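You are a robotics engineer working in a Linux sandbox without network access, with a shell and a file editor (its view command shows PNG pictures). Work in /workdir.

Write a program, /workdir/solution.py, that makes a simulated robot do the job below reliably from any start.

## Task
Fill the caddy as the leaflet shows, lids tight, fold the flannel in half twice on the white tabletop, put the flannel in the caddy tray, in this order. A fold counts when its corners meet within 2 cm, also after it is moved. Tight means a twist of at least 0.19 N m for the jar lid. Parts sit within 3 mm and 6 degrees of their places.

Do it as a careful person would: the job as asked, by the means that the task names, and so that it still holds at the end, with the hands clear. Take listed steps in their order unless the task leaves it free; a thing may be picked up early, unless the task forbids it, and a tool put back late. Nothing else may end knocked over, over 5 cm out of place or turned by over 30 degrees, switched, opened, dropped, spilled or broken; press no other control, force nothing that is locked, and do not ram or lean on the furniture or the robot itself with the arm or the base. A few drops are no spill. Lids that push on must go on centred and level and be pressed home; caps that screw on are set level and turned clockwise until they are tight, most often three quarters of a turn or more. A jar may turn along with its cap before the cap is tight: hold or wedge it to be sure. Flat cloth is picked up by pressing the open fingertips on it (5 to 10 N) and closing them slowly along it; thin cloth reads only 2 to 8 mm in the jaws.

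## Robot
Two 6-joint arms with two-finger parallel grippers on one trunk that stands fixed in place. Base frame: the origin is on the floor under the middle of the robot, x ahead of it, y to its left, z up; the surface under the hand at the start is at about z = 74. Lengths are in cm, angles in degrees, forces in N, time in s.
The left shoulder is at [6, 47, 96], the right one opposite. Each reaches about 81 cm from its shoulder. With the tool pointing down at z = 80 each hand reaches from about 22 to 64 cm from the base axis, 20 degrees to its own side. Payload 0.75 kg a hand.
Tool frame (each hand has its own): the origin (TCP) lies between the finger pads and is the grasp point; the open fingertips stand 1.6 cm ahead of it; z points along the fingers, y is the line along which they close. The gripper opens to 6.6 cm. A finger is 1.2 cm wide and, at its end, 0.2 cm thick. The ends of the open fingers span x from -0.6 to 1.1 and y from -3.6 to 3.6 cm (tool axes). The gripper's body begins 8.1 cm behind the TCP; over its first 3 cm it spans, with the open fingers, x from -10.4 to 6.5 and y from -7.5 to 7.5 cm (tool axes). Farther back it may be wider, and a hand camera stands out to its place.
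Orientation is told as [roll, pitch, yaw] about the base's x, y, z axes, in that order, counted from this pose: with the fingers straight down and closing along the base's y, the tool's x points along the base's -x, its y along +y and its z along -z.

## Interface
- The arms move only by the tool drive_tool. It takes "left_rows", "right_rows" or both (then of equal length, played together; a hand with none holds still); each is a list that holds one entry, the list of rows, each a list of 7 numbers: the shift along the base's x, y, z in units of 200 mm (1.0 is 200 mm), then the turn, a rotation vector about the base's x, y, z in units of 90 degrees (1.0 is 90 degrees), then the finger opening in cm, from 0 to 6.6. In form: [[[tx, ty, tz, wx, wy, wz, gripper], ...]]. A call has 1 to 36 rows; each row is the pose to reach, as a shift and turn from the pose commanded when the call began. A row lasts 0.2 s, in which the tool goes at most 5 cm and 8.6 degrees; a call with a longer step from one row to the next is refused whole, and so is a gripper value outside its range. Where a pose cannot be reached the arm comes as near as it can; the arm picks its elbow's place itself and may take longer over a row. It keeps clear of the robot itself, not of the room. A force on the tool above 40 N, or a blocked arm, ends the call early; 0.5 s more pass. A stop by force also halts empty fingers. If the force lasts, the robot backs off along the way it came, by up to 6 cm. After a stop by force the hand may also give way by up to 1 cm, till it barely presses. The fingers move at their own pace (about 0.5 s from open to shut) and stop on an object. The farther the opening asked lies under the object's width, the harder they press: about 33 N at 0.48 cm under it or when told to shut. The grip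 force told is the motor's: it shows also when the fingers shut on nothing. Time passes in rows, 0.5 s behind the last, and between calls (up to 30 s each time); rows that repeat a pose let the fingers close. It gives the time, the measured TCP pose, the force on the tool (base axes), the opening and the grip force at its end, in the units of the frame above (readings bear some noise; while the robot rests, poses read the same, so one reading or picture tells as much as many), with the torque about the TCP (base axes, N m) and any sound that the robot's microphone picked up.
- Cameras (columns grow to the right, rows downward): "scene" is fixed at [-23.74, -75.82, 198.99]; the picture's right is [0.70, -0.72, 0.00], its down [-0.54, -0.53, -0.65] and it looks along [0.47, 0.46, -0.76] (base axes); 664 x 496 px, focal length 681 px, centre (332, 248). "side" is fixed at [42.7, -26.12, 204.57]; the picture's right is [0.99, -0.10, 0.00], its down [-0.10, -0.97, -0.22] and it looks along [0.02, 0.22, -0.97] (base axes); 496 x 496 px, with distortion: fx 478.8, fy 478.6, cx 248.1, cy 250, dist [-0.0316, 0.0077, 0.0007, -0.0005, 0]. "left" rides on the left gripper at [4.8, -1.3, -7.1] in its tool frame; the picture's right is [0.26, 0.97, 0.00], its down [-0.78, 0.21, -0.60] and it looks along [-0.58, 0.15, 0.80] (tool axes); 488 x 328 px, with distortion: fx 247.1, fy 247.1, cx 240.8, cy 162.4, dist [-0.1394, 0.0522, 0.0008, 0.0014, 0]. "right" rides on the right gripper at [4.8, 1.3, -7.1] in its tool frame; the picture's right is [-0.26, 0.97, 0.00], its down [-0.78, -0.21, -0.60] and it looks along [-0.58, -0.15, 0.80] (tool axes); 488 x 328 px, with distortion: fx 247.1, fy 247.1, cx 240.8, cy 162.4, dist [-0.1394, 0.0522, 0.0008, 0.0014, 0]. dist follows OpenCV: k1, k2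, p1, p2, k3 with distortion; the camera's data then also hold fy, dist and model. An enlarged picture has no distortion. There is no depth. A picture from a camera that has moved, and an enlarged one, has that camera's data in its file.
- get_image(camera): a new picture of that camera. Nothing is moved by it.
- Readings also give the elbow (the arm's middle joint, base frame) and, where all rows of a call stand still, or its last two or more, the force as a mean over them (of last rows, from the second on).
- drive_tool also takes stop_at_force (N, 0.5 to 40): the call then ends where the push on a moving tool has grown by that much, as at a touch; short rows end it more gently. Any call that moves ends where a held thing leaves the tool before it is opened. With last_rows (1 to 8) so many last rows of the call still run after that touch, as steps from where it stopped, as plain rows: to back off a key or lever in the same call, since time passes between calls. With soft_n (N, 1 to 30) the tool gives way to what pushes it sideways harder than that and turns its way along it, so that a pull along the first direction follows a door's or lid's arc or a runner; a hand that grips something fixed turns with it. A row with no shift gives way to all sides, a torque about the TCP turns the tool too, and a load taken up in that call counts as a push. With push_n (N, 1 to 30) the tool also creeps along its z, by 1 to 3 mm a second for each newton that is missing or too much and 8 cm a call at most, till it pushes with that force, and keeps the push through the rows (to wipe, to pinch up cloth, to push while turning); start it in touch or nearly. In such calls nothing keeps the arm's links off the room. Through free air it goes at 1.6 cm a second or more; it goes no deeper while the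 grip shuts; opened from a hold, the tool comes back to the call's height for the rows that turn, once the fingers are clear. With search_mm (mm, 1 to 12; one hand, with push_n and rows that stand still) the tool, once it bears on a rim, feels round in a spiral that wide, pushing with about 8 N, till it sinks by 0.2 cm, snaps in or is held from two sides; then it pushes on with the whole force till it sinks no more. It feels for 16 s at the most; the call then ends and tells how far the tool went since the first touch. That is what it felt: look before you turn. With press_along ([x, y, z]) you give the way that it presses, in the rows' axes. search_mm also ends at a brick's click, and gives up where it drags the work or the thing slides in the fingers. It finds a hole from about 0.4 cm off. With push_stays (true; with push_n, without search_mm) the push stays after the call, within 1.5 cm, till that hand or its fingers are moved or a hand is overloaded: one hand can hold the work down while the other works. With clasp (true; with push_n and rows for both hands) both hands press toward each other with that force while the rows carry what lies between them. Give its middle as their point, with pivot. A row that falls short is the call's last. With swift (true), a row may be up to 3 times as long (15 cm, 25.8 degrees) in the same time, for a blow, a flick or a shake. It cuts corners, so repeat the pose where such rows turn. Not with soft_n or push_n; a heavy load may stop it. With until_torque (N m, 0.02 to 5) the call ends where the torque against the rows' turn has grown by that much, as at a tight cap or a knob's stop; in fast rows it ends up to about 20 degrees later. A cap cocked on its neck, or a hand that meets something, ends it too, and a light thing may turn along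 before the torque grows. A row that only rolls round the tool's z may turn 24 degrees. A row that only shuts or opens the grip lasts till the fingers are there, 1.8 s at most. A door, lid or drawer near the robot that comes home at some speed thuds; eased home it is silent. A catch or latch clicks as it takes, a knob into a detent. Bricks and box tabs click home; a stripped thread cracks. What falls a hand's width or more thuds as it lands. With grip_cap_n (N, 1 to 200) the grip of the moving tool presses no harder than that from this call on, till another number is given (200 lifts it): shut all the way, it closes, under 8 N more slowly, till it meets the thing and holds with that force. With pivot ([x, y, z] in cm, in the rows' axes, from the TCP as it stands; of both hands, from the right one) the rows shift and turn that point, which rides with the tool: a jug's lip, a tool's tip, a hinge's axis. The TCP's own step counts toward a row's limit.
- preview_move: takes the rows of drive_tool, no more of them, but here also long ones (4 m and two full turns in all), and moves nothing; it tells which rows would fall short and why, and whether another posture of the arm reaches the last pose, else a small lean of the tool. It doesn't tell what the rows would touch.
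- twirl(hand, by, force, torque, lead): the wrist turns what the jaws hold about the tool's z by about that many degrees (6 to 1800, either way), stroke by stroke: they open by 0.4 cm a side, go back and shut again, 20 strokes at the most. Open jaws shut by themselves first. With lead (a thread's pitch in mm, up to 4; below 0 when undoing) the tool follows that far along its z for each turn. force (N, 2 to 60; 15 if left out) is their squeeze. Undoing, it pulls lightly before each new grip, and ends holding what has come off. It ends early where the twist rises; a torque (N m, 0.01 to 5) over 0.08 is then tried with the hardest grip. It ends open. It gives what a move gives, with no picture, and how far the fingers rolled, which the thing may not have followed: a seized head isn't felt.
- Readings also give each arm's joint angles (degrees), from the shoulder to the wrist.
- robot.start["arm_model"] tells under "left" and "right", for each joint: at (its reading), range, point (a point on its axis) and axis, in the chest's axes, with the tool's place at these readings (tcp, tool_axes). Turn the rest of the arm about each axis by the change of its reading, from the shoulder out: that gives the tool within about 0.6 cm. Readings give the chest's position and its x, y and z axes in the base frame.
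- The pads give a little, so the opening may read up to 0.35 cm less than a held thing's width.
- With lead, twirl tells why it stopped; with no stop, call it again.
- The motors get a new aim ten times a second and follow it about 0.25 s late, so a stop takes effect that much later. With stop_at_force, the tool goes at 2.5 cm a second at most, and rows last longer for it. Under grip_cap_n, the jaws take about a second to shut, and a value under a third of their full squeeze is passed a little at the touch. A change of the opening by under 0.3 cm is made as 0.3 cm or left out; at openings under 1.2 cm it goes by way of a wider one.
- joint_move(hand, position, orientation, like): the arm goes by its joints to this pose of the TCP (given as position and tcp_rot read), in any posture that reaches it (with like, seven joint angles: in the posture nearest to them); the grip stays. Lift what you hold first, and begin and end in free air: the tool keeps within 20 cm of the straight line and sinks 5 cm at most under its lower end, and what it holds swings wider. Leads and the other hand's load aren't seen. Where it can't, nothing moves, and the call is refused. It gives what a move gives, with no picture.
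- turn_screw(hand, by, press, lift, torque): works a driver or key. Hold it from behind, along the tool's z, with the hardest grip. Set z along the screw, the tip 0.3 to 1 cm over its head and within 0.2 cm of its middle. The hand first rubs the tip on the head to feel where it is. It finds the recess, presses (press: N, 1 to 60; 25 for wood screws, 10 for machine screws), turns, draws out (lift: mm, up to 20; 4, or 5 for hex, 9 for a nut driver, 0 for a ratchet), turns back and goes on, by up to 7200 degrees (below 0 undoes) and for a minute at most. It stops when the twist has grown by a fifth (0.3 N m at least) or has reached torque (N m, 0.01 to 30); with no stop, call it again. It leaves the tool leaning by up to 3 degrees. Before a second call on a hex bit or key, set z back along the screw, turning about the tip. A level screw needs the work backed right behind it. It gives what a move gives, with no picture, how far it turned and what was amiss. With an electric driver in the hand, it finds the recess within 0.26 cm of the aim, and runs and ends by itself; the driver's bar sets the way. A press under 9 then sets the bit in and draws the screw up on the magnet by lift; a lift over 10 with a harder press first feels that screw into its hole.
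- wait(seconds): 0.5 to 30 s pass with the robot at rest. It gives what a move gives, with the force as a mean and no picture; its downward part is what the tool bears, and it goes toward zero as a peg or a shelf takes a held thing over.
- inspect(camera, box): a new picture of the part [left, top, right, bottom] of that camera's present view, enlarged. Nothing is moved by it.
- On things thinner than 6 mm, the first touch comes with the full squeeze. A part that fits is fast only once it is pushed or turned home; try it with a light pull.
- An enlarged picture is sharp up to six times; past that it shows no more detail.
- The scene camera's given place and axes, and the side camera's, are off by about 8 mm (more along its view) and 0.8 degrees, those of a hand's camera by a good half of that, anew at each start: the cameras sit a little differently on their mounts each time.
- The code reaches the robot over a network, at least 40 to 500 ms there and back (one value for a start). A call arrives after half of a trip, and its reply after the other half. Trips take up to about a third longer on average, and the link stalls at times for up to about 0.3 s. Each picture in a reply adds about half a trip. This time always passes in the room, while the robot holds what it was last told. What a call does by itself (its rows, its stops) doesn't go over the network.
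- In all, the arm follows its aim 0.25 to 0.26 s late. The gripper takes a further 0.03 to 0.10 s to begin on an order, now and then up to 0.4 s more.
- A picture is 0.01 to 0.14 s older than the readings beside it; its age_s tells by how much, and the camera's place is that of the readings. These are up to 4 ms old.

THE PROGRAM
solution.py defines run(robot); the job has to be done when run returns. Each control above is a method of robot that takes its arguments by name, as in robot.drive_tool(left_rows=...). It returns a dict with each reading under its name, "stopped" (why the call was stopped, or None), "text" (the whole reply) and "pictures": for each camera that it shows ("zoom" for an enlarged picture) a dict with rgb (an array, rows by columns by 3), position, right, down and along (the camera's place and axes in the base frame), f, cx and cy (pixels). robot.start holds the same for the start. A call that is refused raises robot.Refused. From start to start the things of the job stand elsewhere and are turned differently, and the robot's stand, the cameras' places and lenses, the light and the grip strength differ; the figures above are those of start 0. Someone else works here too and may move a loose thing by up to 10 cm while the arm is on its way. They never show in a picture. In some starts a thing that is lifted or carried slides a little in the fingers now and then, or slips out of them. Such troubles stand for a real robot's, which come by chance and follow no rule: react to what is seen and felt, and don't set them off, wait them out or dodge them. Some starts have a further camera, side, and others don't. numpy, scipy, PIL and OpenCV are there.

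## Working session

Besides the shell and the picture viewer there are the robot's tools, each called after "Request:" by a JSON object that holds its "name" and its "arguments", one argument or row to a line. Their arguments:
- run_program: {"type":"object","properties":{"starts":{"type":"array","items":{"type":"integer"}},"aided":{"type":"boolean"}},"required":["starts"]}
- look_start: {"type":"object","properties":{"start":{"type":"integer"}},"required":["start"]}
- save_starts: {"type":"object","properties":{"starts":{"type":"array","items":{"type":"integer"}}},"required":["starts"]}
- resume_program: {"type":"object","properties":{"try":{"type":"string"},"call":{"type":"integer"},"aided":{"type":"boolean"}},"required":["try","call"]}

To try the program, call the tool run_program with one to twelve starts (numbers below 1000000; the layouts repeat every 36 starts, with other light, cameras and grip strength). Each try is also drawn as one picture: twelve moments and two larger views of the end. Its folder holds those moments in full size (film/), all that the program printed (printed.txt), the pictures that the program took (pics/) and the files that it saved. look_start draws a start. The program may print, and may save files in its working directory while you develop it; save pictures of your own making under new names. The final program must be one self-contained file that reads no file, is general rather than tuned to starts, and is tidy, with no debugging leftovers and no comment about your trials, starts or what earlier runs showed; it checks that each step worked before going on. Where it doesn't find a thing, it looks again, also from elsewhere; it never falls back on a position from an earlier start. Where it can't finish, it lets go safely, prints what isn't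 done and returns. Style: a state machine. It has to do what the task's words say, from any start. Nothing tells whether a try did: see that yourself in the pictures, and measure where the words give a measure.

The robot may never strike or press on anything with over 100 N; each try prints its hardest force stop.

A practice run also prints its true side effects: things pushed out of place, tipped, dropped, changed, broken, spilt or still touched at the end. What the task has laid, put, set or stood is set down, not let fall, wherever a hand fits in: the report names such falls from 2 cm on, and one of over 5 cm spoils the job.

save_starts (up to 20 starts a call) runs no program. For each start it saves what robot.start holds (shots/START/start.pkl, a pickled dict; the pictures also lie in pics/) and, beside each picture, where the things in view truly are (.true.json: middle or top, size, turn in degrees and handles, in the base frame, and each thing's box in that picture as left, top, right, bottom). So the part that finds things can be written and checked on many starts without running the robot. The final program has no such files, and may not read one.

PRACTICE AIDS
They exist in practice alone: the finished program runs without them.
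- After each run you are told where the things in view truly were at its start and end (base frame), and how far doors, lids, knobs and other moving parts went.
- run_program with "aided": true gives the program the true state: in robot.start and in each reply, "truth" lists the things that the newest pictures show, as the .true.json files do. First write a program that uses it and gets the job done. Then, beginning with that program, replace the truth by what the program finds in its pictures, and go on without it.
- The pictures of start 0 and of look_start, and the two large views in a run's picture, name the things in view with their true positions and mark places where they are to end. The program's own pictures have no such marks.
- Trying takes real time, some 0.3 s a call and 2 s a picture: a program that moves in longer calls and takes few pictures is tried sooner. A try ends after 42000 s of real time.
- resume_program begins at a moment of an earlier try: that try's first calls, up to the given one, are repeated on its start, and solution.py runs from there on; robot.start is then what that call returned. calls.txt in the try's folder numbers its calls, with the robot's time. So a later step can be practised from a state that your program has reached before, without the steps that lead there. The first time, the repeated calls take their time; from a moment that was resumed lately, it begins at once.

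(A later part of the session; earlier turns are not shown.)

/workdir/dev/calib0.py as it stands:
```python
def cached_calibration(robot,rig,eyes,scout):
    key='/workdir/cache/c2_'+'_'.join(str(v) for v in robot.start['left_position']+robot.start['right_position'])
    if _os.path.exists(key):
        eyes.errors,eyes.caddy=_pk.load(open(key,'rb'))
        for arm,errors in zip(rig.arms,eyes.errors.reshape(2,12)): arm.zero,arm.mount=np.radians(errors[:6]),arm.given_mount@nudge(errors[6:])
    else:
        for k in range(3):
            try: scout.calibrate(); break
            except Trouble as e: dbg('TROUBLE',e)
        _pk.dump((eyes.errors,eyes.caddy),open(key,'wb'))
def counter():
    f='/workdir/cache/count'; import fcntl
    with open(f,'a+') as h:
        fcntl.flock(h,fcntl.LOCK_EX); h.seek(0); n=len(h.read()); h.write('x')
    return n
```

```bash
cd /workdir; for d in runs/041_* runs/044_*; do grep -h -i -E 'carry|deep' $d/debug.txt | cut -c1-210; done; sed -n 1,40p src/50_bench.py; sed -n 1,30p src/35_caddy.py
```

```text
CARRY L0.39 grip -2.8/-1.0 1.2/0.5 -0.5/0.4 s4.20 up -3.0/-0.5 1.2/0.3 -0.3/0.5 s4.20 R0.62 bit -2.9/-1.2 1.0/0.6 -0.2/1.1 s4.30 [-4.6 -6.8 -7.4 -5.4] END -2.4/-0.7 0.4/0.7 -1.2/0.9 s3.27
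CARRY L0.44 grip -1.9/0.0 0.8/0.3 -0.3/0.9 s2.70 up -1.8/0.6 0.8/0.1 -0.1/0.8 s2.62 R0.20 bit -1.8/0.6 0.8/0.1 0.9/0.3 s2.68 [-14.1 -14.1 -14.1  -9.6] END -4.4/0.1 -0.5/-1.8 -7.7/-1.3 s7.90
CARRY L0.34 grip -1.8/-0.4 1.0/-0.3 5.8/8.8 s11.96 up -1.8/0.4 0.9/-0.6 9.0/7.3 s12.84 R0.34 bit -1.3/1.0 1.2/-1.4 9.7/4.9 s11.75 [-7.1 -8.3 -8.  -8.4] END -4.2/-3.2 2.2/-2.4 4.2/0.7 s9.45
CARRY L0.00 grip -1.3/0.5 -0.1/-0.0 -0.7/0.1 s1.39 up -1.3/0.5 -0.1/-0.0 -0.7/0.1 s1.39 R0.00 bit -1.3/0.5 -0.1/-0.0 -0.7/0.1 s1.39 [-14.  -13.9 -13.8 -13.6] END 0.2/1.4 -0.0/0.1 -0.1/0.7 s1.39
CARRY L0.27 grip -0.4/-0.3 1.4/1.4 1.3/1.7 s2.58 up -0.5/-0.2 1.4/1.3 1.3/1.7 s2.59 R0.29 bit -0.5/-0.3 1.4/1.4 0.3/2.1 s2.53 [-7.3 -7.2 -7.9 -6. ] END -0.3/-0.1 0.8/1.3 -0.6/1.8 s2.01
CARRY L0.00 grip -1.2/-0.2 0.6/0.6 0.6/0.7 s2.00 up -1.2/-0.2 0.6/0.6 0.6/0.7 s2.00 R0.00 bit -1.2/-0.2 0.6/0.6 0.6/0.7 s2.00 [-14.3 -14.3 -14.2 -14.1] END -0.4/1.1 0.7/-0.5 0.8/-0.5 s2.00
CARRY L0.39 grip -0.5/-0.3 -0.7/1.8 -0.6/1.9 s2.51 up -0.5/-0.2 -0.4/2.1 -0.2/2.1 s2.33 R0.31 bit -0.6/-0.3 -0.8/1.9 -0.8/1.9 s2.34 [-7.3 -7.5 -6.1 -5.7] END -0.3/-0.3 -0.8/2.2 -0.8/2.3 s2.68
CARRY L0.00 W0.00 grip -2.6/0.3 -2.5/1.0 -3.0/1.0 s3.17 up -2.6/0.3 -2.5/1.0 -3.0/1.0 s3.17 R0.00 bit -2.6/0.3 -2.5/1.0 -3.0/1.0 s3.17 [-14.2 -14.2 -13.8 -13.7] END -0.3/2.6 0.4/2.6 0.4/3.1 s3.17
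CARRY L0.00 W0.04 grip -2.0/-0.3 3.2/4.0 2.1/3.3 s6.69 up -2.0/-0.3 3.1/3.9 2.1/3.3 s6.60 R0.00 bit -2.0/-0.3 3.1/3.9 2.1/3.3 s6.60 [-13.9 -13.7 -13.9 -13.6] END -0.7/1.9 4.5/-2.2 3.7/-1.3 s6.60
CARRY L0.43 grip -0.5/0.8 -0.7/0.8 0.8/4.0 s4.11 up -0.3/1.0 -0.5/1.2 1.6/3.6 s4.00 R0.29 bit -0.7/0.6 -0.6/1.7 1.1/7.3 s7.40 [-7.4 -7.2 -5.8 -6.8] END -0.6/2.1 -1.2/1.3 0.1/4.7 s4.75
CARRY L0.31 grip -2.2/-1.0 0.1/0.1 -1.1/1.3 s2.57 up -2.4/-0.5 0.1/0.1 -0.8/1.1 s2.53 R0.55 bit -2.2/-1.3 0.3/0.1 -0.8/1.5 s3.19 [-4.9 -7.4 -7.4 -6.1] END -2.1/-1.0 0.1/0.0 -1.0/1.5 s2.73
CARRY L0.30 grip -0.5/0.6 -2.0/0.9 -2.3/1.0 s2.54 up -0.4/0.6 -1.9/1.3 -2.0/1.4 s2.55 R0.80 bit -0.5/0.2 -1.8/1.0 -2.3/0.9 s2.60 [-7.2 -7.  -4.6 -3.1] END 0.2/0.3 -2.0/1.3 -3.1/1.3 s3.55
# ---------------------------------------------------------------- what stands where

# Where each part's foot belongs, in the caddy's frame.
SEATS = {part: np.array([*HOLES[hole][:2], HOLE_FLOOR + rise]) for part, hole, rise in (
    (JAR, "jar", 0.0), (SIEVE, "jar", 0.4), (LID, "jar", 4.5), (BOTTLE, "bottle", 0.0),
    (CAP, "bottle", 7.7), (LOUPE, "loupe", 0.0), (BRUSH, "brush", 0.0))}

# The gripper's body and its camera as boxes (tool axes): lowest x, highest x, half width, front z.
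HAND_BOXES = ((-10.4, 6.5, 7.5, -8.1), (2.5, 6.8, 3.7, -6.0))
HAND_CORNERS = np.array([(x, side * y, z) for x, y, z in ((-10.4, 4, -8.1), (6.8, 4, -6), (-3, 7.5, -8.1),
                                                         (3, 7.5, -8.1), (0, 4, 1.6)) for side in (-1, 1)])
PLATFORM_EDGE, PLATFORM_TOP = 17.5, 84.0


def hand_gap(points, width):
    """How far the hand, open that wide, stays from points given in its own frame."""
    x, y, z = points[:, 0], np.abs(points[:, 1]), points[:, 2]
    low, high, thick = (np.interp(-z, -FINGER[:, 0], FINGER[:, k]) for k in (1, 2, 3))
    boxes = ((low, high, width / 2 + thick, FINGER[0, 0]), *HAND_BOXES)
    return min(np.max([a - x, x - b, y - half, z - front], axis=0).min(initial=9.0) for a, b, half, front in boxes)


class Bench:
    """The parts' places, and a map of where the tabletop is bare or covered by the flannel."""

    STEP = 0.4

    def __init__(self, eyes):
        self.eyes = eyes
        self.loose = {}
        self.seated = []
        self.grid = table_grid(self.STEP)
        self.bare = np.zeros(self.grid.shape[:2], bool)
        self.cloth = np.zeros(self.grid.shape[:2], bool)
        self.sharpness = np.zeros(self.grid.shape[:2])
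        self.far = np.array([58.0, 62.0])

    def seat(self, part):
        return carry(self.eyes.caddy, SEATS[part])

# ---------------------------------------------------------------- the caddy

# In the caddy's own frame: origin under its middle, y from the holes toward the tray.
CADDY_HALF = np.array([10.2, 14.8])
CADDY_TOP = 2.96
HOLLOW_TOP = 2.9
CADDY_FLOOR = 0.95
HOLE_FLOOR = 0.8
TRAY_MIDDLE = np.array([0.0, 4.6])
TRAY_HALF = 9.36
HOLES = {"jar": (-6.4, -10.0, 2.62), "bottle": (0.8, -12.0, 1.63),
         "loupe": (7.4, -12.0, 1.52), "brush": (4.0, -7.0, 0.84)}


def circle(count):
    angles = np.linspace(0, 2 * math.pi, count, endpoint=False)
    return np.stack([np.cos(angles), np.sin(angles)], 1)


def rectangle(half, count):
    """Points along a rectangle's sides, with their outward normals."""
    normals = np.repeat(circle(4).round(), count, axis=0)
    slide = np.tile(np.linspace(-0.93, 0.93, count), 4)[:, None]
    return (normals + slide * normals[:, ::-1]) * half, normals


def with_height(flat, z):
    return np.concatenate([flat, np.broadcast_to(np.asarray(z, float)[..., None], flat.shape[:-1] + (1,))], -1)
```

```bash
cd /workdir; sed -n 1,25p dev/dry.py | cut -c1-220; grep -A14 'def joints_for\|def reaches' src/20_arm.py | head -40; grep -A6 '^def hand_rotation' src/10_geometry.py; grep -h -A3 '^FINGER' src/*.py; grep -h -A2 '^def face_rot\|^def tip_at\|^def away' dev/cl*.py | cut -c1-250
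```

```text
import sys; sys.path.insert(0,'/workdir/dev')
from mock import *
import inspect
S=module(); T=common.truth(33); N=int(sys.argv[1]) if len(sys.argv)>1 else 1
for n in range(N):
    m=Mock(S); m.truth=T; S.Logged=lambda r:r; S.counter=lambda:n; S.save=lambda *a:None; S.dbg=lambda *a:None
    st={'C':np.array(common.truth(33)['flannel']['own_corners'])}
    def cal(r,rig,eyes,*a): eyes.M=np.eye(4); eyes.look=lambda *a,**k:None
    S.cached_calibration=cal; S.truec=S.corners_true=lambda r,e:st['C'].copy()
    if n==0: orig={k:getattr(S,k) for k in ('drag','hang_fold','rotate_strip','page','page2','hang2') if hasattr(S,k)}
    def drag(r,rig,e,x=23.9,y=1.0):
        orig['drag'](r,rig,e,x,y); st['C']=np.array([[x,y+14.5,74],[x,y-14.5,74],[x+29.7,y-14.5,74],[x+29.7,y+14.5,74]],float); return st['C'].copy()
    def hf(rig,e,RS,w,F,end,d,*a,**k):
        orig['hang_fold'](rig,e,RS,w,F,end,d,*a,**k); x=end[0]-13.5*d[0]; st['C']=np.array([[x,end[1]+s*14.8,74] for s in (1,-1,-1,1)],float)
    def rs(rig,m0,h0,m1,h1,*a):
        orig['rotate_strip'](rig,m0,h0,m1,h1,*a); st['C']=(st['C']-m0)@S.rot_z(h1-h0).T+m1
    def wrap_page(name):
        def pg(r,rig,e,C,*a,**k):
            orig[name](r,rig,e,C,*a,**k); u=S.unit(C[0]-C[1]); f=np.cross(u,S.UP)*k.get('hand',1); st['C']=np.array([C[1]]*4)
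            T['flannel']['corners']=[C[1],C[1]+14.8*u,C[1]+14.8*(u+f),C[1]+14.8*f]; return st['C'].copy()
        return pg
    def h2(rig,e,RS,w,F,end,d,*a,**k):
        orig['hang2'](rig,e,RS,w,F,end,d,*a,**k); x=end[0]-13.5*d[0]
        if 'seq' in k:
            c=np.array([x,end[1]-7.4,74]); st['C']=np.array([c]*4); T['flannel']['corners']=[c,c+14.8*d,c+14.8*(d+S.Y),c+14.8*S.Y]
    def joints_for(self, pose):
        return self.kin.backward(pose) - self.zero

    def reaches(self, pose, elbow=32.0):
        """Whether the pose is in reach, clear of joint limits and of a stretched elbow."""
        q = self.joints_for(pose)
        margin = np.radians([5, 3, 3, 95, 4, 6])
        return bool(np.all(q > self.kin.low + margin) and np.all(q < self.kin.high - margin)
                    and math.radians(elbow) < q[2] < math.radians(152) and q[4] > 0.25)

    def bearing(self, point):
        return heading(point - self.kin.shoulder)

    def slack(self, q):
        """Middle and half width of the band in which a command moves no joint."""
        pose, axes, pivots = self.kin.chain(q)
        weights = ((7.8, (pivots[1] + pivots[2]) / 2, 2), (7.8, (pivots[2] + pivots[3]) / 2, 3),
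                   (8.8, pivots[4] + 9.0 * pose[:3, 2] - 1.5 * pose[:3, 0], 6))
def hand_rotation(yaw, lean=0.0, lean_heading=None):
    """Fingers down, turned by yaw, then tipped by lean toward lean_heading."""
    way = toward(yaw if lean_heading is None else lean_heading)
    return turn(np.cross(way, UP) * lean) @ rot_z(yaw) @ HAND_DOWN
FINGER = np.array([(1.6, -0.6, 0.62, 0.25), (-3.2, -1.0, 1.65, 2.4), (-4.3, -1.5, 2.2, 3.4), (-6.4, -1.5, 2.2, 4.2)])


def finger_points(width):
def away(rig):
    both(rig,{a:[shifted(a.pose,8*UP),frame(hand_rotation(a.bearing(p)),p)] for a,p in ((rig.left,np.array([32,38,100.])),(rig.right,np.array([24,-76,102.])))})
def drag(robot,rig,eyes,x=23.9,y=1.0):
--
def tip_at(R,p): return frame(R,p-R@np.array([0,0,1.6]))
def fold1c(robot,rig,eyes,xm=39.5,yend=10.5):
    L,Rr=rig.left,rig.right
--
def face_rot(arm,h,lean,flip,at):
    """fingers point along horizontal h, leaning; flip=+1/-1 picks which finger is below"""
    return hand_rotation(heading(h)+flip*math.pi/2,rad(lean),heading(h))@rot_z(rad(at)*(-1 if arm.side=='right' else 1))
```

```bash
cd /workdir; ls; ls dev src; wc -l src/*.py dev/cl*.py; cat dev/mk.sh
```

```text
__pycache__
cache
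dev
pics
runs
shots
solution.py
src
start0
view
dev:
calib0.py
calls.py
cl0.py
cl1.py
cl10.py
cl11.py
cl12.py
cl13.py
cl14.py
cl15.py
cl16.py
cl17.py
cl18.py
cl2.py
cl3.py
cl4.py
cl5.py
cl6.py
cl7.py
cl8.py
cl9.py
common.py
dr.sh
dry.py
exp1.py
exp10.py
exp11.py
exp12.py
exp13.py
exp14.py
exp15.py
exp16.py
exp17.py
exp18.py
exp19.py
exp2.py
exp20.py
exp21.py
exp22.py
exp23.py
exp24.py
exp25.py
exp26.py
exp27.py
exp28.py
exp29.py
exp3.py
exp30.py
exp31.py
exp32.py
exp33.py
exp34.py
exp35.py
exp36.py
exp37.py
exp38.py
exp39.py
exp4.py
exp40.py
exp41.py
exp42.py
exp43.py
exp44.py
exp45.py
exp46.py
exp47.py
exp48.py
exp49.py
exp5.py
exp50.py
exp51.py
exp52.py
exp53.py
exp54.py
exp55.py
exp56.py
exp57.py
exp58.py
exp6.py
exp7.py
exp8.py
exp9.py
exp_base.py
grid.sh
harness.py
kin0.py
lay.py
lib.py
mk.sh
mk2.sh
mock.py
mont.py
pnp0.py
rect.py
roll.py
show.py
sum.sh
t1.py
t10.py
t2.py
t3.py
t4.py
t5.py
t6.py
t7.py
t8.py
t9.py
tail.py
tf.py
tf2.py
tp.py
tq.py
tq10.py
tq2.py
tq3.py
tq4.py
tq5.py
tq6.py
tq7.py
tq8.py
tq9.py
trace.py
ts.py

src:
00_head.py
10_geometry.py
15_kinematics.py
20_arm.py
30_view.py
35_caddy.py
37_parts.py
40_eyes.py
50_bench.py
55_scout.py
60_handling.py
62_fitting.py
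70_outline.py
90_job.py
    15 src/00_head.py
    92 src/10_geometry.py
    48 src/15_kinematics.py
   223 src/20_arm.py
   216 src/30_view.py
   109 src/35_caddy.py
   123 src/37_parts.py
   121 src/40_eyes.py
   103 src/50_bench.py
   117 src/55_scout.py
   165 src/60_handling.py
   127 src/62_fitting.py
    52 src/70_outline.py
   115 src/90_job.py
    76 dev/cl0.py
   206 dev/cl1.py
    50 dev/cl10.py
    47 dev/cl11.py
    25 dev/cl12.py
    67 dev/cl13.py
    37 dev/cl14.py
    27 dev/cl15.py
    42 dev/cl16.py
    63 dev/cl17.py
    42 dev/cl18.py
   137 dev/cl2.py
    98 dev/cl3.py
    51 dev/cl4.py
    52 dev/cl5.py
    42 dev/cl6.py
    35 dev/cl7.py
    42 dev/cl8.py
   111 dev/cl9.py
  2876 total
#!/bin/bash
cd /workdir; rm -f cache/count; cat src/*.py dev/harness.py dev/calib0.py dev/show.py dev/cl[0-9].py dev/cl1[0-9].py "$@" > solution.py; python3 -m py_compile solution.py && echo ok
```

```bash
cd /workdir; cat dev/cl17.py dev/cl18.py; cat dev/exp58.py
```

```text
def lay_path(rig,RS2,zs,end,d,half,K,side=0):
    L,A=rig.left,rig.right; paths={}
    for k,s in ((L,1),(A,-1)):
        paths[k]=[tip_at(turn(np.cross(-d,UP)*rad(l))@RS2[k],np.array([end[0],end[1]+s*half-side*r,zs[k]+.35+z])-r*d) for r,z,l in resample(K)]
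    rig.follow({k:k.route([shifted(paths[k][0],3*UP)],1.5) for k in paths}); rig.follow({k:k.route([paths[k][0]],1.5)+[k.joints_for(p) for p in paths[k]] for k in paths}); return paths
def fold1_hang(robot,rig,eyes,scout,w=4.0,F=7,rows=2,sd=2.5,pull=.3):
    L,A=rig.left,rig.right; C,seen,v=survey_cloth(rig,eyes,scout,(46,5))
    C=drag2(robot,rig,eyes,C); lean=rad(14); both(rig,{k:shifted(k.pose,6*UP) for k in rig.arms}); along=Y
    RS={L:hand_rotation(heading(-along),lean),A:hand_rotation(heading(along),lean)}
    both(rig,{k:[tip_pose(RS[k],spot(C,s,sd)+13*UP)] for k,s in ((L,1),(A,-1))},grip=w); T=truec(robot,eyes); e={}
    for k,s in ((L,1),(A,-1)): D,seen=centre_by_eye(rig,eyes,k,C,X,74.1); e[k]=spot(D,s,sd)
    along=unit(at_height(e[L]-e[A],0)); RS={L:hand_rotation(heading(-along),lean),A:hand_rotation(heading(along),lean)}
    hold,a=land(rig,{k:(RS[k],e[k]) for k in e},w,F,pull={L:pull*along,A:-pull*along}); shut(rig,hold,w,rows); hang=14.85-w/2+.3
    both(rig,{k:tip_pose(RS[k],a[k]+(hang+3.5)*UP) for k in e},1.5)
    return {L:hand_rotation(-math.pi/2,lean),A:hand_rotation(math.pi/2,lean)},{k:a[k][2] for k in a},length(a[L]-a[A])/2,hang
def gap2(C): return '%.2f/%.2f %.2f/%.2f'%(*(C[3]-C[0])[:2],*(C[2]-C[1])[:2])
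def off1(C): return (C[3]-C[0]+C[2]-C[1])[1]/2
def turn_strip(robot,rig,eyes,y=1.5):
    C=truec(robot,eyes); along=unit(at_height(C[3]+C[0]-C[2]-C[1],0))
    rotate_strip(rig,C.mean(0)-7*np.cross(along,UP),heading(along),np.array([39.5,y,74]),0,9,0); return np.array([[39.5+a*14.85,y+b*7.5,74.2] for a,b in ((-1,1),(-1,-1),(1,-1),(1,1))])
def gather(robot,rig,eyes,spec,stages,note,w=6.6,F=8):
    for i,ws in enumerate(stages):
        hold,a=land(rig,spec,w,F,73.9); shut(rig,hold,w,2,ws); mid={k:tip(k) for k in a}; rise(rig,hold,1.2); rig.play({k:[k.q+k.lag]*4 for k in a},{k:w for k in a}); note(i)
        spec={k:(spec[k][0],at_height(mid[k],74)) for k in a}
    return mid
def saddle(robot,rig,eyes,C,m=1.485,stages=(2.6,2.8),lean=58,wo=4.4,deep=1.0,zl=1.4,xend=31,h=1.4,air=58):
    L,A=rig.left,rig.right; sl,sr=3.0,2.8; spec,fw,T=aim2(robot,rig,eyes,C,6.6,sl,sr,22,m); lf=np.cross(UP,fw); log=['m %.1f %s off %.2f'%(m,stages,(T[2]+T[3]-T[0]-T[1])@fw/2)]; S={L:1,A:-1}
    def note(i,at=None):
        v=eyes.look('right',spec[A][1]-2.0*lf+1.5*UP,5.5); save('s%d'%i,v); D=tc(robot,eyes)-T
        log.append('\n  w%.2f/%.2f tip %.1f %.1f u%s y%s'%(L.width,A.width,*[(tip(k)-T.mean(0))@fw for k in S],(D@fw)[[2,1,0,3]].round(1),(D@lf)[[2,1,0,3]].round(1)))
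    mid=gather(robot,rig,eyes,spec,stages,note); mouth={k:at_height(spec[k][1]+S[k]*d*lf+((mid[k]-spec[k][1])@fw)*fw,74) for k,d in ((L,sl),(A,sr))}
    def rot(k,l,hd=heading(fw)): return hand_rotation(hd,rad(l),hd-S[k]*math.pi/2)
    def entry(k,depth,up=0):
        R=rot(k,lean); low=R[:,1]*-np.sign(R[2,1]); return tip_at(R,mouth[k]-S[k]*depth*lf+(zl+up)*UP-low*wo/2)
    both(rig,{k:shifted(k.pose,6*UP+S[k]*2*lf) for k in S},2); both(rig,{k:entry(k,-3,4) for k in S},grip=wo); both(rig,{k:entry(k,-1.2) for k in S},1.2)
    for j in range(2): rig.follow({k:k.line(entry(k,-1+.2*j),1.0,least=3) for k in S})
    save('e0',eyes.look('right')); save('e1',eyes.look('left'))
    both(rig,{k:entry(k,deep) for k in S},.6); shut(rig,{k:k.q+k.lag for k in S},wo,1); note(2); a={k:tip(k) for k in S}; half=length(a[L]-a[A])/2; yc=(a[L]+a[A])[1]/2
    both(rig,{k:tip_at(rot(k,air),a[k]+14*UP) for k in S},1.5); D=truec(robot,eyes); log.append('\n  hang z%s y%s'%((D-D[1])[[2,0,3],2].round(1),(D-D[1])[[2,0,3],1].round(1))); save('e2',eyes.look('scene',(tip(L)+tip(A))/2-6*UP,14))
    K=[(19,16.5,air),(18,13,air),(12,10,air),(6,5.5,lean),(1.5,h,55),(0,h,55)]
    paths={k:[tip_at(rot(k,l,0),np.array([xend+r,yc+S[k]*half,74+z])) for r,z,l in resample(K)] for k in S}
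    rig.follow({k:k.route([paths[k][0]],1.5)+[k.joints_for(p) for p in paths[k]] for k in S}); log.append(rel(truec(robot,eyes),-X)); save('e3',eyes.look('scene',(tip(L)+tip(A))/2+6*X,14))
    rig.play({k:[k.q+k.lag]*3 for k in S},{k:1.3 for k in S}); both(rig,{k:shifted(k.pose,S[k]*4.5*Y+1.5*UP) for k in S},.8); both(rig,{k:shifted(k.pose,8*UP) for k in S},2); away(rig)
    c=np.array([xend+12,yc-7.4,74]); expect([c]*4,[c,c-14.8*X,c+14.8*(Y-X),c+14.8*Y]); G=truec(robot,eyes); save('t4',eyes.look('scene',c+7*(Y-X),12)); dbg('FOLD2',*log,'END',rel(G,-X)); return G
def strip_at(robot,rig,eyes,scout,y=1.5,side=0,h=.3):
    RS,zs,half,hang=fold1_hang(robot,rig,eyes,scout); K=[(hang+7,hang+.5,10),(hang+5.5,hang-1.5,8),(hang-1,hang-3,3),(6,5.5,0),(1.5,h,0),(0,h,0)]
    paths=lay_path(rig,RS,zs,(30,1),-X,half,K,side); let_go(rig,paths,-X); expect([[30+13.5,1+s*14.8,74] for s in (1,-1,-1,1)]); dbg('GAP1',gap2(truec(robot,eyes))); return turn_strip(robot,rig,eyes,y)
def land2(rig,spec,w,Fs,z=73.95):
    P={a:tip_pose(R,at_height(g,z)) for a,(R,g) in spec.items()}
    both(rig,{a:shifted(P[a],2.5*UP) for a in P},grip=w); both(rig,{a:shifted(P[a],.9*UP) for a in P},pace=1.0)
    for k in range(3):
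        if max(length((a.place-P[a][:3,3])[:2]) for a in P)>.07: rig.follow({a:a.line(shifted(P[a],(.8-.1*k)*UP),1.0,least=3) for a in P})
    paths={a:a.line(P[a],.3,least=3) for a in P}; cs={a:a.commands(paths[a]) for a in P}
    rig.play({a:cs[a]+[pressed(a,cs[a][-1],f) for f in (1.5,3,3)] for a in P}); z0={a:lowest(a) for a in P}
    g={a:at_height(spec[a][1],lowest(a)) for a in P}; hold={}; cmds={}
    for a in P:
        q=a.joints_for(tip_pose(spec[a][0],g[a])); middle,half=a.slack(q); base=middle+half*np.sign(paths[a][-1]-paths[a][0])
        cmds[a]=[pressed(a,q+base,f) for f in ((3+Fs[a])/2,Fs[a],Fs[a])]; hold[a]=cmds[a][-1]
    rig.play(cmds); return hold,g,' '.join('z %.2f>%.2f f %.0f'%(z0[a]-74,lowest(a)-74,a.force[2]) for a in P)
def soft_ridge(robot,rig,eyes,C,F,FL=7,w=6.6,sl=3.0,sr=2.8,lean=22,bias=0,rows=2):
    L,A=rig.left,rig.right; spec,fw,T=aim2(robot,rig,eyes,C,w,sl,sr,lean,bias); lf=np.cross(UP,fw)
    hold,a,s=land2(rig,spec,w,{L:FL,A:F}); log=['F%.1f off %.2f'%(F,(T[2]+T[3]-T[0]-T[1])@fw/2),s,shut(rig,hold,w,rows)]; D=truec(robot,eyes)-T
    log.append('tip %.1f %.1f u%s'%(*[(tip(k)-T.mean(0))@fw for k in a],(D@fw)[[2,1,0,3]].round(1))); return finish2(robot,rig,eyes,spec,a,w,log)
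def shut2(rig,hold,to,rows=2):
    for k in range(4):
        seq={a:np.append(np.repeat(np.arange(min(a.grip,a.width+.1)-.33,to[a]+.2,-.33),rows),[to[a]]*3) for a in hold}; n=max(map(len,seq.values()))
        if not rig.play({a:[hold[a]]*n for a in hold},seq): break
def wide_ridge(robot,rig,eyes,C,c1,shift,ws,w=6.6,F=7,sl=3.0,sr=2.8,lean=22,h=.4):
    L,A=rig.left,rig.right; spec,fw,T=aim2(robot,rig,eyes,C,w,sl,sr,lean,0); lf=np.cross(UP,fw); log=['c1 %.1f shift %.2f ws %.1f off %.2f'%(c1,shift,ws,(T[2]+T[3]-T[0]-T[1])@fw/2)]
    def note(i):
        v=eyes.look('right',spec[A][1]-1.5*lf+1.2*UP,5); save('s%d'%i,v); D=tc(robot,eyes)-T
        log.append('\n  w%.2f/%.2f tip %.1f %.1f u%s y%s'%(L.width,A.width,*[(tip(k)-T.mean(0))@fw for k in spec],(D@fw)[[2,1,0,3]].round(1),(D@lf)[[2,1,0,3]].round(1)))
    if c1:
        hold,a=land(rig,spec,w,F,73.9); shut2(rig,hold,{k:w-c1 for k in a}); rise(rig,{A:hold[A]},1.0); rig.play({A:[A.q+A.lag]*3},{A:w})
    else:
        both(rig,{A:tip_pose(spec[A][0],spec[A][1]+5*UP)}); hold,a=land(rig,{L:spec[L]},w,F,73.9); shut2(rig,hold,{L:0})
    note(0); hr,ar=land(rig,{A:(spec[A][0],spec[A][1]+shift*fw)},w,F,73.9); hold[A]=hr[A]; a[A]=ar[A]-shift*fw
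    shut2(rig,hold,{L:0,A:ws}); note(1); rise(rig,{A:hold[A]},h); note(2)
    path=A.commands(A.line(shifted(A.pose,((a[A]-tip(A))@fw)*fw),.1,least=6)); seq=np.linspace(ws,1.0,len(path)); rig.play({A:path},{A:seq}); shut2(rig,{A:path[-1]},{A:0},1); note(3)
    return finish2(robot,rig,eyes,spec,a,w-.5,log)
def strip_twisted(robot,rig,eyes,scout,hs=(.3,.3),ls=(0,0),iron=False,y=1.5):
    L,A=rig.left,rig.right; RS,zs,half,hang=fold1_hang(robot,rig,eyes,scout); paths={}; d=-X; end=(31.5,1)
    for k,s,h,l in ((L,1,hs[0],ls[0]),(A,-1,hs[1],ls[1])):
        K=np.array([(hang+7,hang+.5,10),(hang+5.5,hang-1.5,8),(hang-1,hang-3,3),(6,5.5,0),(1.5,.3,0),(0,.3,0)]); K=resample(K); u=np.clip(1-(K[:,0]-1.5)/8,0,1); K[:,1]+=u*(h-.3); K[:,2]+=u*l
        paths[k]=[tip_at(turn(np.cross(-d,UP)*rad(l))@RS[k],np.array([end[0],end[1]+s*half,zs[k]+.35+z])-r*d) for r,z,l in K]
    rig.follow({k:k.route([shifted(paths[k][0],3*UP)],1.5) for k in paths}); rig.follow({k:k.route([paths[k][0]],1.5)+[k.joints_for(p) for p in paths[k]] for k in paths})
    expect([[31.5+13.5,1+s*14.8,74] for s in (1,-1,-1,1)]); log=['h',hs,'l',ls]; ws=[1,2,3,4,4,4]; rig.play({k:k.commands([k.joints_for(shifted(paths[k][-1],x*(.25*UP+.3*d))) for x in ws]) for k in paths},{k:ws for k in paths})
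    both(rig,{k:tip_at(RS[k],tip(k)+7*UP) for k in paths},1.5); log.append(gap2(truec(robot,eyes)))
    if iron:
        C=truec(robot,eyes); u=unit(at_height(C[0]-C[1],0)); e=C[1]+1.6*u-14.3*np.cross(u,UP); hold,a=land(rig,{A:(hand_rotation(heading(u)),e)},0,5,73.9); rise(rig,hold,7); log+=['iron',gap2(truec(robot,eyes))]; save('g1',eyes.look('scene',np.array([32,-12,74.]),5))
    dbg('GAP1',*log); return turn_strip(robot,rig,eyes,y)
def tent_bite(robot,rig,eyes,C,lift,tilt,reach,zt,slope,ll=25,lr=38,w=6.6,F=7,sl=3.0):
    L,A=rig.left,rig.right; spec,fw,T=aim2(robot,rig,eyes,C,w,sl,2.8,22,0); lf=np.cross(UP,fw); log=['lift %s tilt %d reach %.1f zt %.1f off %.2f'%(lift,tilt,reach,zt,(T[2]+T[3]-T[0]-T[1])@fw/2)]
    def rot(k,l,f=fw): s=np.cross(UP,f)*(1 if k is L else -1); return hand_rotation(heading(s),rad(l),heading(-s))
    def note(i):
        save('s%d'%i,eyes.look('right')); D=tc(robot,eyes)-T
        log.append('\n  w%.2f/%.2f tip %.1f %.1f u%s y%s'%(L.width,A.width,*[(tip(k)-T.mean(0))@fw for k in spec],(D@fw)[[2,1,0,3]].round(1),(D@lf)[[2,1,0,3]].round(1)))
    both(rig,{A:tip_pose(rot(A,lr),spec[A][1]+6*UP-5*lf)}); hold,a=land(rig,{L:(rot(L,ll),spec[L][1])},w,F,73.9); shut2(rig,hold,{L:0}); p=at_height(tip(L),74); E=p-11.5*lf+((spec[A][1]-p)@fw)*fw
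    rise(rig,hold,.5); both(rig,{L:tip_at(rot(L,ll-tilt),p-lift[0]*lf+lift[1]*UP)},.8); goal=tip_at(rot(A,lr),E+reach*lf+zt*UP); note(0); save('g0',eyes.look('scene',E+6*lf+3*UP,11))
    both(rig,{A:shifted(goal,-4*goal[:3,2])},1.5); rig.follow({A:A.line(goal,.7)}); rig.follow({A:A.line(goal,1,least=3)}); shut2(rig,{A:A.q+A.lag},{A:0},1); note(1)
    d=tip(A)-tip(L); s=rad(slope); along=-d@lf*math.cos(s)-d[2]*math.sin(s); up=-d@lf*math.sin(s)+d[2]*math.cos(s); mid=at_height((tip(A)+tip(L))/2,74); hang=12
    ls={L:min(ll-tilt+slope,36),A:max(lr-slope,11)}; both(rig,{k:tip_at(rot(k,ls[k]),mid+s*along/2*lf+(hang+3.5+z)*UP) for k,s,z in ((L,1,0),(A,-1,up))},1.2)
    D=truec(robot,eyes); log.append('\n  hang z%s y%s along %.1f up %.1f'%((D-D[1])[[2,0,3],2].round(1),(D-D[1])[[2,0,3],1].round(1),along,up)); save('g1',eyes.look('scene',(tip(L)+tip(A))/2-5*UP,11))
    paths=lay_two(rig,{k:rot(k,ls[k],X) for k in ls},{L:73.9,A:73.9+max(up,0)*.5},(30,1.0),-X,along/2+.05,hang,lam=20,kind='arc',h=.5); let_go(rig,paths,-X); away(rig)
    c=np.array([42,-6.5,74]); expect([c]*4,[c,c-14.8*X,c+14.8*(Y-X),c+14.8*Y]); G=truec(robot,eyes); save('t4',eyes.look('scene',c+7*(Y-X),12)); dbg('FOLD2',*log,'END',rel(G,-X)); return G
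def main(robot):
    robot=Logged(robot); n=counter(); rig=Rig(robot); eyes=Eyes(rig); bench=Bench(eyes); scout=Scout(rig,eyes,bench); cached_calibration(robot,rig,eyes,scout); dbg('VAR',n)
    C=strip_at(robot,rig,eyes,scout,1.5); tent_bite(robot,rig,eyes,C,*(((1.3,5.5),22,3.3,.9,36),((.6,3.5),12,3.0,.7,28),((0,7.5),0,3.3,1.8,30))[n%3],ll=28)
```

```bash
cd /workdir; cat src/00_head.py src/10_geometry.py | grep -v '^$' | grep -E '^(def|class|[A-Z_, ]+=|import|from)|"""' ; cat src/20_arm.py
```

```text
"""Fill the care caddy, fold the flannel twice and lay it in the caddy's tray."""
import math
from collections import namedtuple
import cv2
import numpy as np
from scipy.optimize import least_squares
from scipy.spatial.transform import Rotation
TABLE_Z = 74.0
class Trouble(Exception):
    """A step did not work."""
UP = np.array([0.0, 0.0, 1.0])
HAND_DOWN = np.diag([-1.0, 1.0, -1.0])
def frame(rotation=None, origin=(0.0, 0.0, 0.0)):
def turn(vector):
    """Rotation matrix of a rotation vector in radians."""
def turn_of(rotation):
def rot_x(angle):
def rot_y(angle):
def rot_z(angle):
def nudge(step):
    """Pose made of a shift (cm) and a rotation vector (degrees)."""
def shifted(pose, by):
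def inverse(pose):
def carry(pose, points):
def length(vector):
def unit(vector):
def heading(vector):
def toward(angle):
def at_height(point, z):
def wrap(angle):
def angle_between(a, b):
def swing(a, b):
    """Rotation vector of the shortest turn from direction a to direction b."""
def hand_rotation(yaw, lean=0.0, lean_heading=None):
    """Fingers down, turned by yaw, then tipped by lean toward lean_heading."""
TIP = np.array([0.0, 0.0, 1.6])


class Arm:
    """One arm: where it truly is, and which commands take it to a pose.

    The joints read off by constant angles (zero) and the camera sits a little
    off its given place (mount); both are found by calibration. Each joint also
    rests beside its command, by its sag under gravity and by its friction.
    """

    OPEN = 6.6
    SAG = np.radians([0.0, 0.14, 0.11, 0.42, 0.40, 0.0])
    FRICTION = np.radians([0.14, 0.19, 0.10, 0.15, 0.18, 0.16])
    GIVE = np.radians([0.14, 0.14, 0.11, 0.42, 0.40, 0.40])
    LOAD_FRICTION = np.radians([0.0, 0.08, 0.08, 0.0, 0.0, 0.0])

    def __init__(self, side, start):
        self.side = side
        self.kin = Kinematics(start["arm_model"][side], np.array(start["chest position"]))
        self.read(start)
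        self.zero = np.zeros(6)
        self.given_mount = inverse(self.kin.forward(self.q)) @ given_pose(start["pictures"][side])
        self.mount = self.given_mount
        self.lag = self.slack(self.q)[0]
        self.grip = self.OPEN

    def read(self, reply):
        side = self.side
        turned = Rotation.from_euler("xyz", reply[side + "_tcp_rot"], degrees=True).as_matrix()
        self.q = self.kin.backward(frame(turned @ HAND_DOWN, reply[side + "_position"]))
        self.width = reply[side + "_grip_width"]
        self.force = np.array(reply.get(side + "_mean force") or reply[side + "_contact_force"])
        self.moment = np.array(reply[side + "_moment"])

    @property
    def pose(self):
        return self.pose_at(self.q)

    @property
    def place(self):
        return self.pose[:3, 3]

    def pose_at(self, q):
        return self.kin.forward(q + self.zero)

    def joints_for(self, pose):
        return self.kin.backward(pose) - self.zero

    def reaches(self, pose, elbow=32.0):
        """Whether the pose is in reach, clear of joint limits and of a stretched elbow."""
        q = self.joints_for(pose)
        margin = np.radians([5, 3, 3, 95, 4, 6])
        return bool(np.all(q > self.kin.low + margin) and np.all(q < self.kin.high - margin)
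                    and math.radians(elbow) < q[2] < math.radians(152) and q[4] > 0.25)

    def bearing(self, point):
        return heading(point - self.kin.shoulder)

    def slack(self, q):
        """Middle and half width of the band in which a command moves no joint."""
        pose, axes, pivots = self.kin.chain(q)
        weights = ((7.8, (pivots[1] + pivots[2]) / 2, 2), (7.8, (pivots[2] + pivots[3]) / 2, 3),
                   (8.8, pivots[4] + 9.0 * pose[:3, 2] - 1.5 * pose[:3, 0], 6))
        load = np.zeros(6)
        for weight, point, joints in weights:
            load[:joints] += (axes * np.cross((point - pivots) / 100, -weight * UP)).sum(1)[:joints]
        return -self.SAG * load, self.FRICTION + self.LOAD_FRICTION * np.abs(load)

    def line(self, goal, pace, start=None, least=2):
        """Joint angles, one set a row, along a straight line with a soft start and end."""
        q0 = self.q if start is None else start
        q1, begin = self.joints_for(goal), self.pose_at(q0)
        shift = goal[:3, 3] - begin[:3, 3]
        tip = swing(begin[:3, 2], goal[:3, 2])
        turning = math.degrees(length(tip) + abs(q1[5] - q0[5]) / 2)
        count = max(least, math.ceil(1.3 * max(length(shift) / pace, turning / min(7.0, 3 * pace))))
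        steps = np.minimum(np.minimum(np.arange(1, count + 1), np.arange(count, 0, -1)),
                           max(1.0, count / 4))
        path = []
        for part in np.cumsum(steps) / steps.sum():
            pose = frame(turn(tip * part) @ begin[:3, :3], begin[:3, 3] + shift * part)
            path.append(np.append(self.joints_for(pose)[:5], q0[5] + (q1[5] - q0[5]) * part))
        return path

    def route(self, goals, pace):
        path = []
        for goal in goals:
            path += self.line(goal, pace, path[-1] if path else None)
        return path

    def commands(self, path):
        """Joint commands that make the joints follow the path despite sag and friction."""
        middle, half = self.slack(self.q)
        side = np.clip((self.lag - middle) / half, -1, 1)
        result, before = [], self.q
        for q in path:
            side = np.clip(side + (q - before) / math.radians(0.04), -1, 1)
            middle, half = self.slack(q)
            result.append(q + middle + half * side)
            before = q
        return result

    def pressing(self, command, force):
        """The command, moved on so far that the fingertips bear down with that force."""
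        return command + self.GIVE * self.kin.torques(command, -force * UP, carry(self.kin.forward(command), TIP))

    def relax(self, gain):
        """In free air the lag lies within the slack: draw the estimate toward it."""
        middle, half = self.slack(self.q)
        self.lag += gain * (np.clip(self.lag, middle - half, middle + half) - self.lag)


class Rig:
    """Both arms, and the calls that move them."""

    def __init__(self, robot):
        self.robot = robot
        self.left = Arm("left", robot.start)
        self.right = Arm("right", robot.start)
        self.arms = (self.left, self.right)

    def other(self, arm):
        return self.right if arm is self.left else self.left

    def call(self, name, **arguments):
        aims = [arm.q + arm.lag for arm in self.arms]
        reply = getattr(self.robot, name)(**arguments)
        for arm, aim in zip(self.arms, aims):
            arm.read(reply)
            arm.lag = aim - arm.q
        return reply

    def play(self, commands, grips=None, **options):
        """Send joint commands ({arm: one a row}); returns why the arms stopped early, or None."""
        arms = list(commands)
        count = max(len(commands[arm]) for arm in arms)
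        tracks = {}
        for arm in arms:
            grip = np.atleast_1d((grips or {}).get(arm, arm.grip))
            tracks[arm] = np.array([np.append(commands[arm][min(k, len(commands[arm]) - 1)],
                                              grip[min(k, len(grip) - 1)]) for k in range(count)])
        tracks = self.subdivide(tracks)
        while len(tracks[arms[0]]):
            rows = {arm: self.rows(arm, tracks[arm][:36]) for arm in arms}
            count = min(len(some) for some in rows.values())
            reply = self.call("drive_tool", **{arm.side + "_rows": [rows[arm][:count]] for arm in arms},
                              **options)
            for arm in arms:
                arm.grip = float(tracks[arm][count - 1, 6])
                arm.lag = tracks[arm][count - 1, :6] - arm.q
                tracks[arm] = tracks[arm][count:]
            if reply["stopped"]:
                for arm in arms:
                    arm.lag = np.zeros(6)
                return reply["stopped"]
            if "out of reach" in reply["text"]:
                for arm in arms:
                    arm.lag = arm.slack(arm.q)[0]
                return "a hand is out of reach"
        return None

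    @staticmethod
    def subdivide(tracks):
        """Put in rows wherever a step would be longer than the robot takes."""
        last = {arm: np.append(arm.q + arm.lag, tracks[arm][0, 6]) for arm in tracks}
        result = {arm: [] for arm in tracks}
        for rows in zip(*tracks.values()):
            need = 1
            for arm, row in zip(tracks, rows):
                step = inverse(arm.kin.forward(last[arm])) @ arm.kin.forward(row)
                need = max(need, math.ceil(length(step[:3, 3]) / 4.6),
                           math.ceil(math.degrees(length(turn_of(step[:3, :3]))) / 8.0))
            for arm, row in zip(tracks, rows):
                result[arm] += list(np.linspace(last[arm], row, need + 1)[1:])
                last[arm] = row
        return {arm: np.array(rows) for arm, rows in result.items()}

    @staticmethod
    def rows(arm, track):
        """The track's first rows, as far as they stay within a half turn."""
        base, rows = arm.kin.forward(arm.q + arm.lag), []
        for row in track:
            pose = arm.kin.forward(row)
            turned = np.degrees(turn_of(pose[:3, :3] @ base[:3, :3].T))
            if length(turned) > 170:
                break
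            rows.append([float(v) for v in (*(pose[:3, 3] - base[:3, 3]) / 20, *turned / 90,
                                            np.clip(row[6], 0, Arm.OPEN))])
        return rows

    def follow(self, paths, grips=None, touching=False, **options):
        """Run joint paths ({arm: path}); a stop is a trouble."""
        stop = self.play({arm: arm.commands(path) for arm, path in paths.items()}, grips, **options)
        if stop:
            raise Trouble(stop)
        if not touching:
            for arm in paths:
                arm.relax(0.6)

    def move(self, arm, *goals, pace=3.5, grip=None, touching=False):
        self.follow({arm: arm.route(goals, pace)}, None if grip is None else {arm: grip}, touching)

    def settle(self, arm, goal, tip=0.0, within=0.05, tries=6):
        """Correct the hand until the point that far ahead of the TCP is on its goal."""
        for attempt in range(tries + 1):
            miss = carry(goal, tip * UP) - carry(arm.pose, tip * UP)
            if (length(miss[:2]) < within and abs(miss[2]) < 3 * within) or attempt == tries:
                return length(miss[:2])
            self.follow({arm: arm.line(goal, 1.0, least=3)})

    def press(self, arm, goal, force, pace=0.6):
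        """Move to the goal and bear down there; returns how far the hand stays above it."""
        commands = arm.commands(arm.line(goal, pace, least=3))
        forces = np.linspace(0, force, 2 + math.ceil(force / 4))[1:]
        stop = self.play({arm: commands + [arm.pressing(commands[-1], f) for f in forces]})
        if stop:
            raise Trouble(stop)
        return arm.place[2] - goal[2, 3]

    def set_grip(self, arm, width, rows=2, **options):
        widths = np.linspace(arm.grip, width, rows + 1)[1:] if rows > 2 else width
        return self.play({arm: [arm.q + arm.lag] * rows}, {arm: widths}, **options)
```

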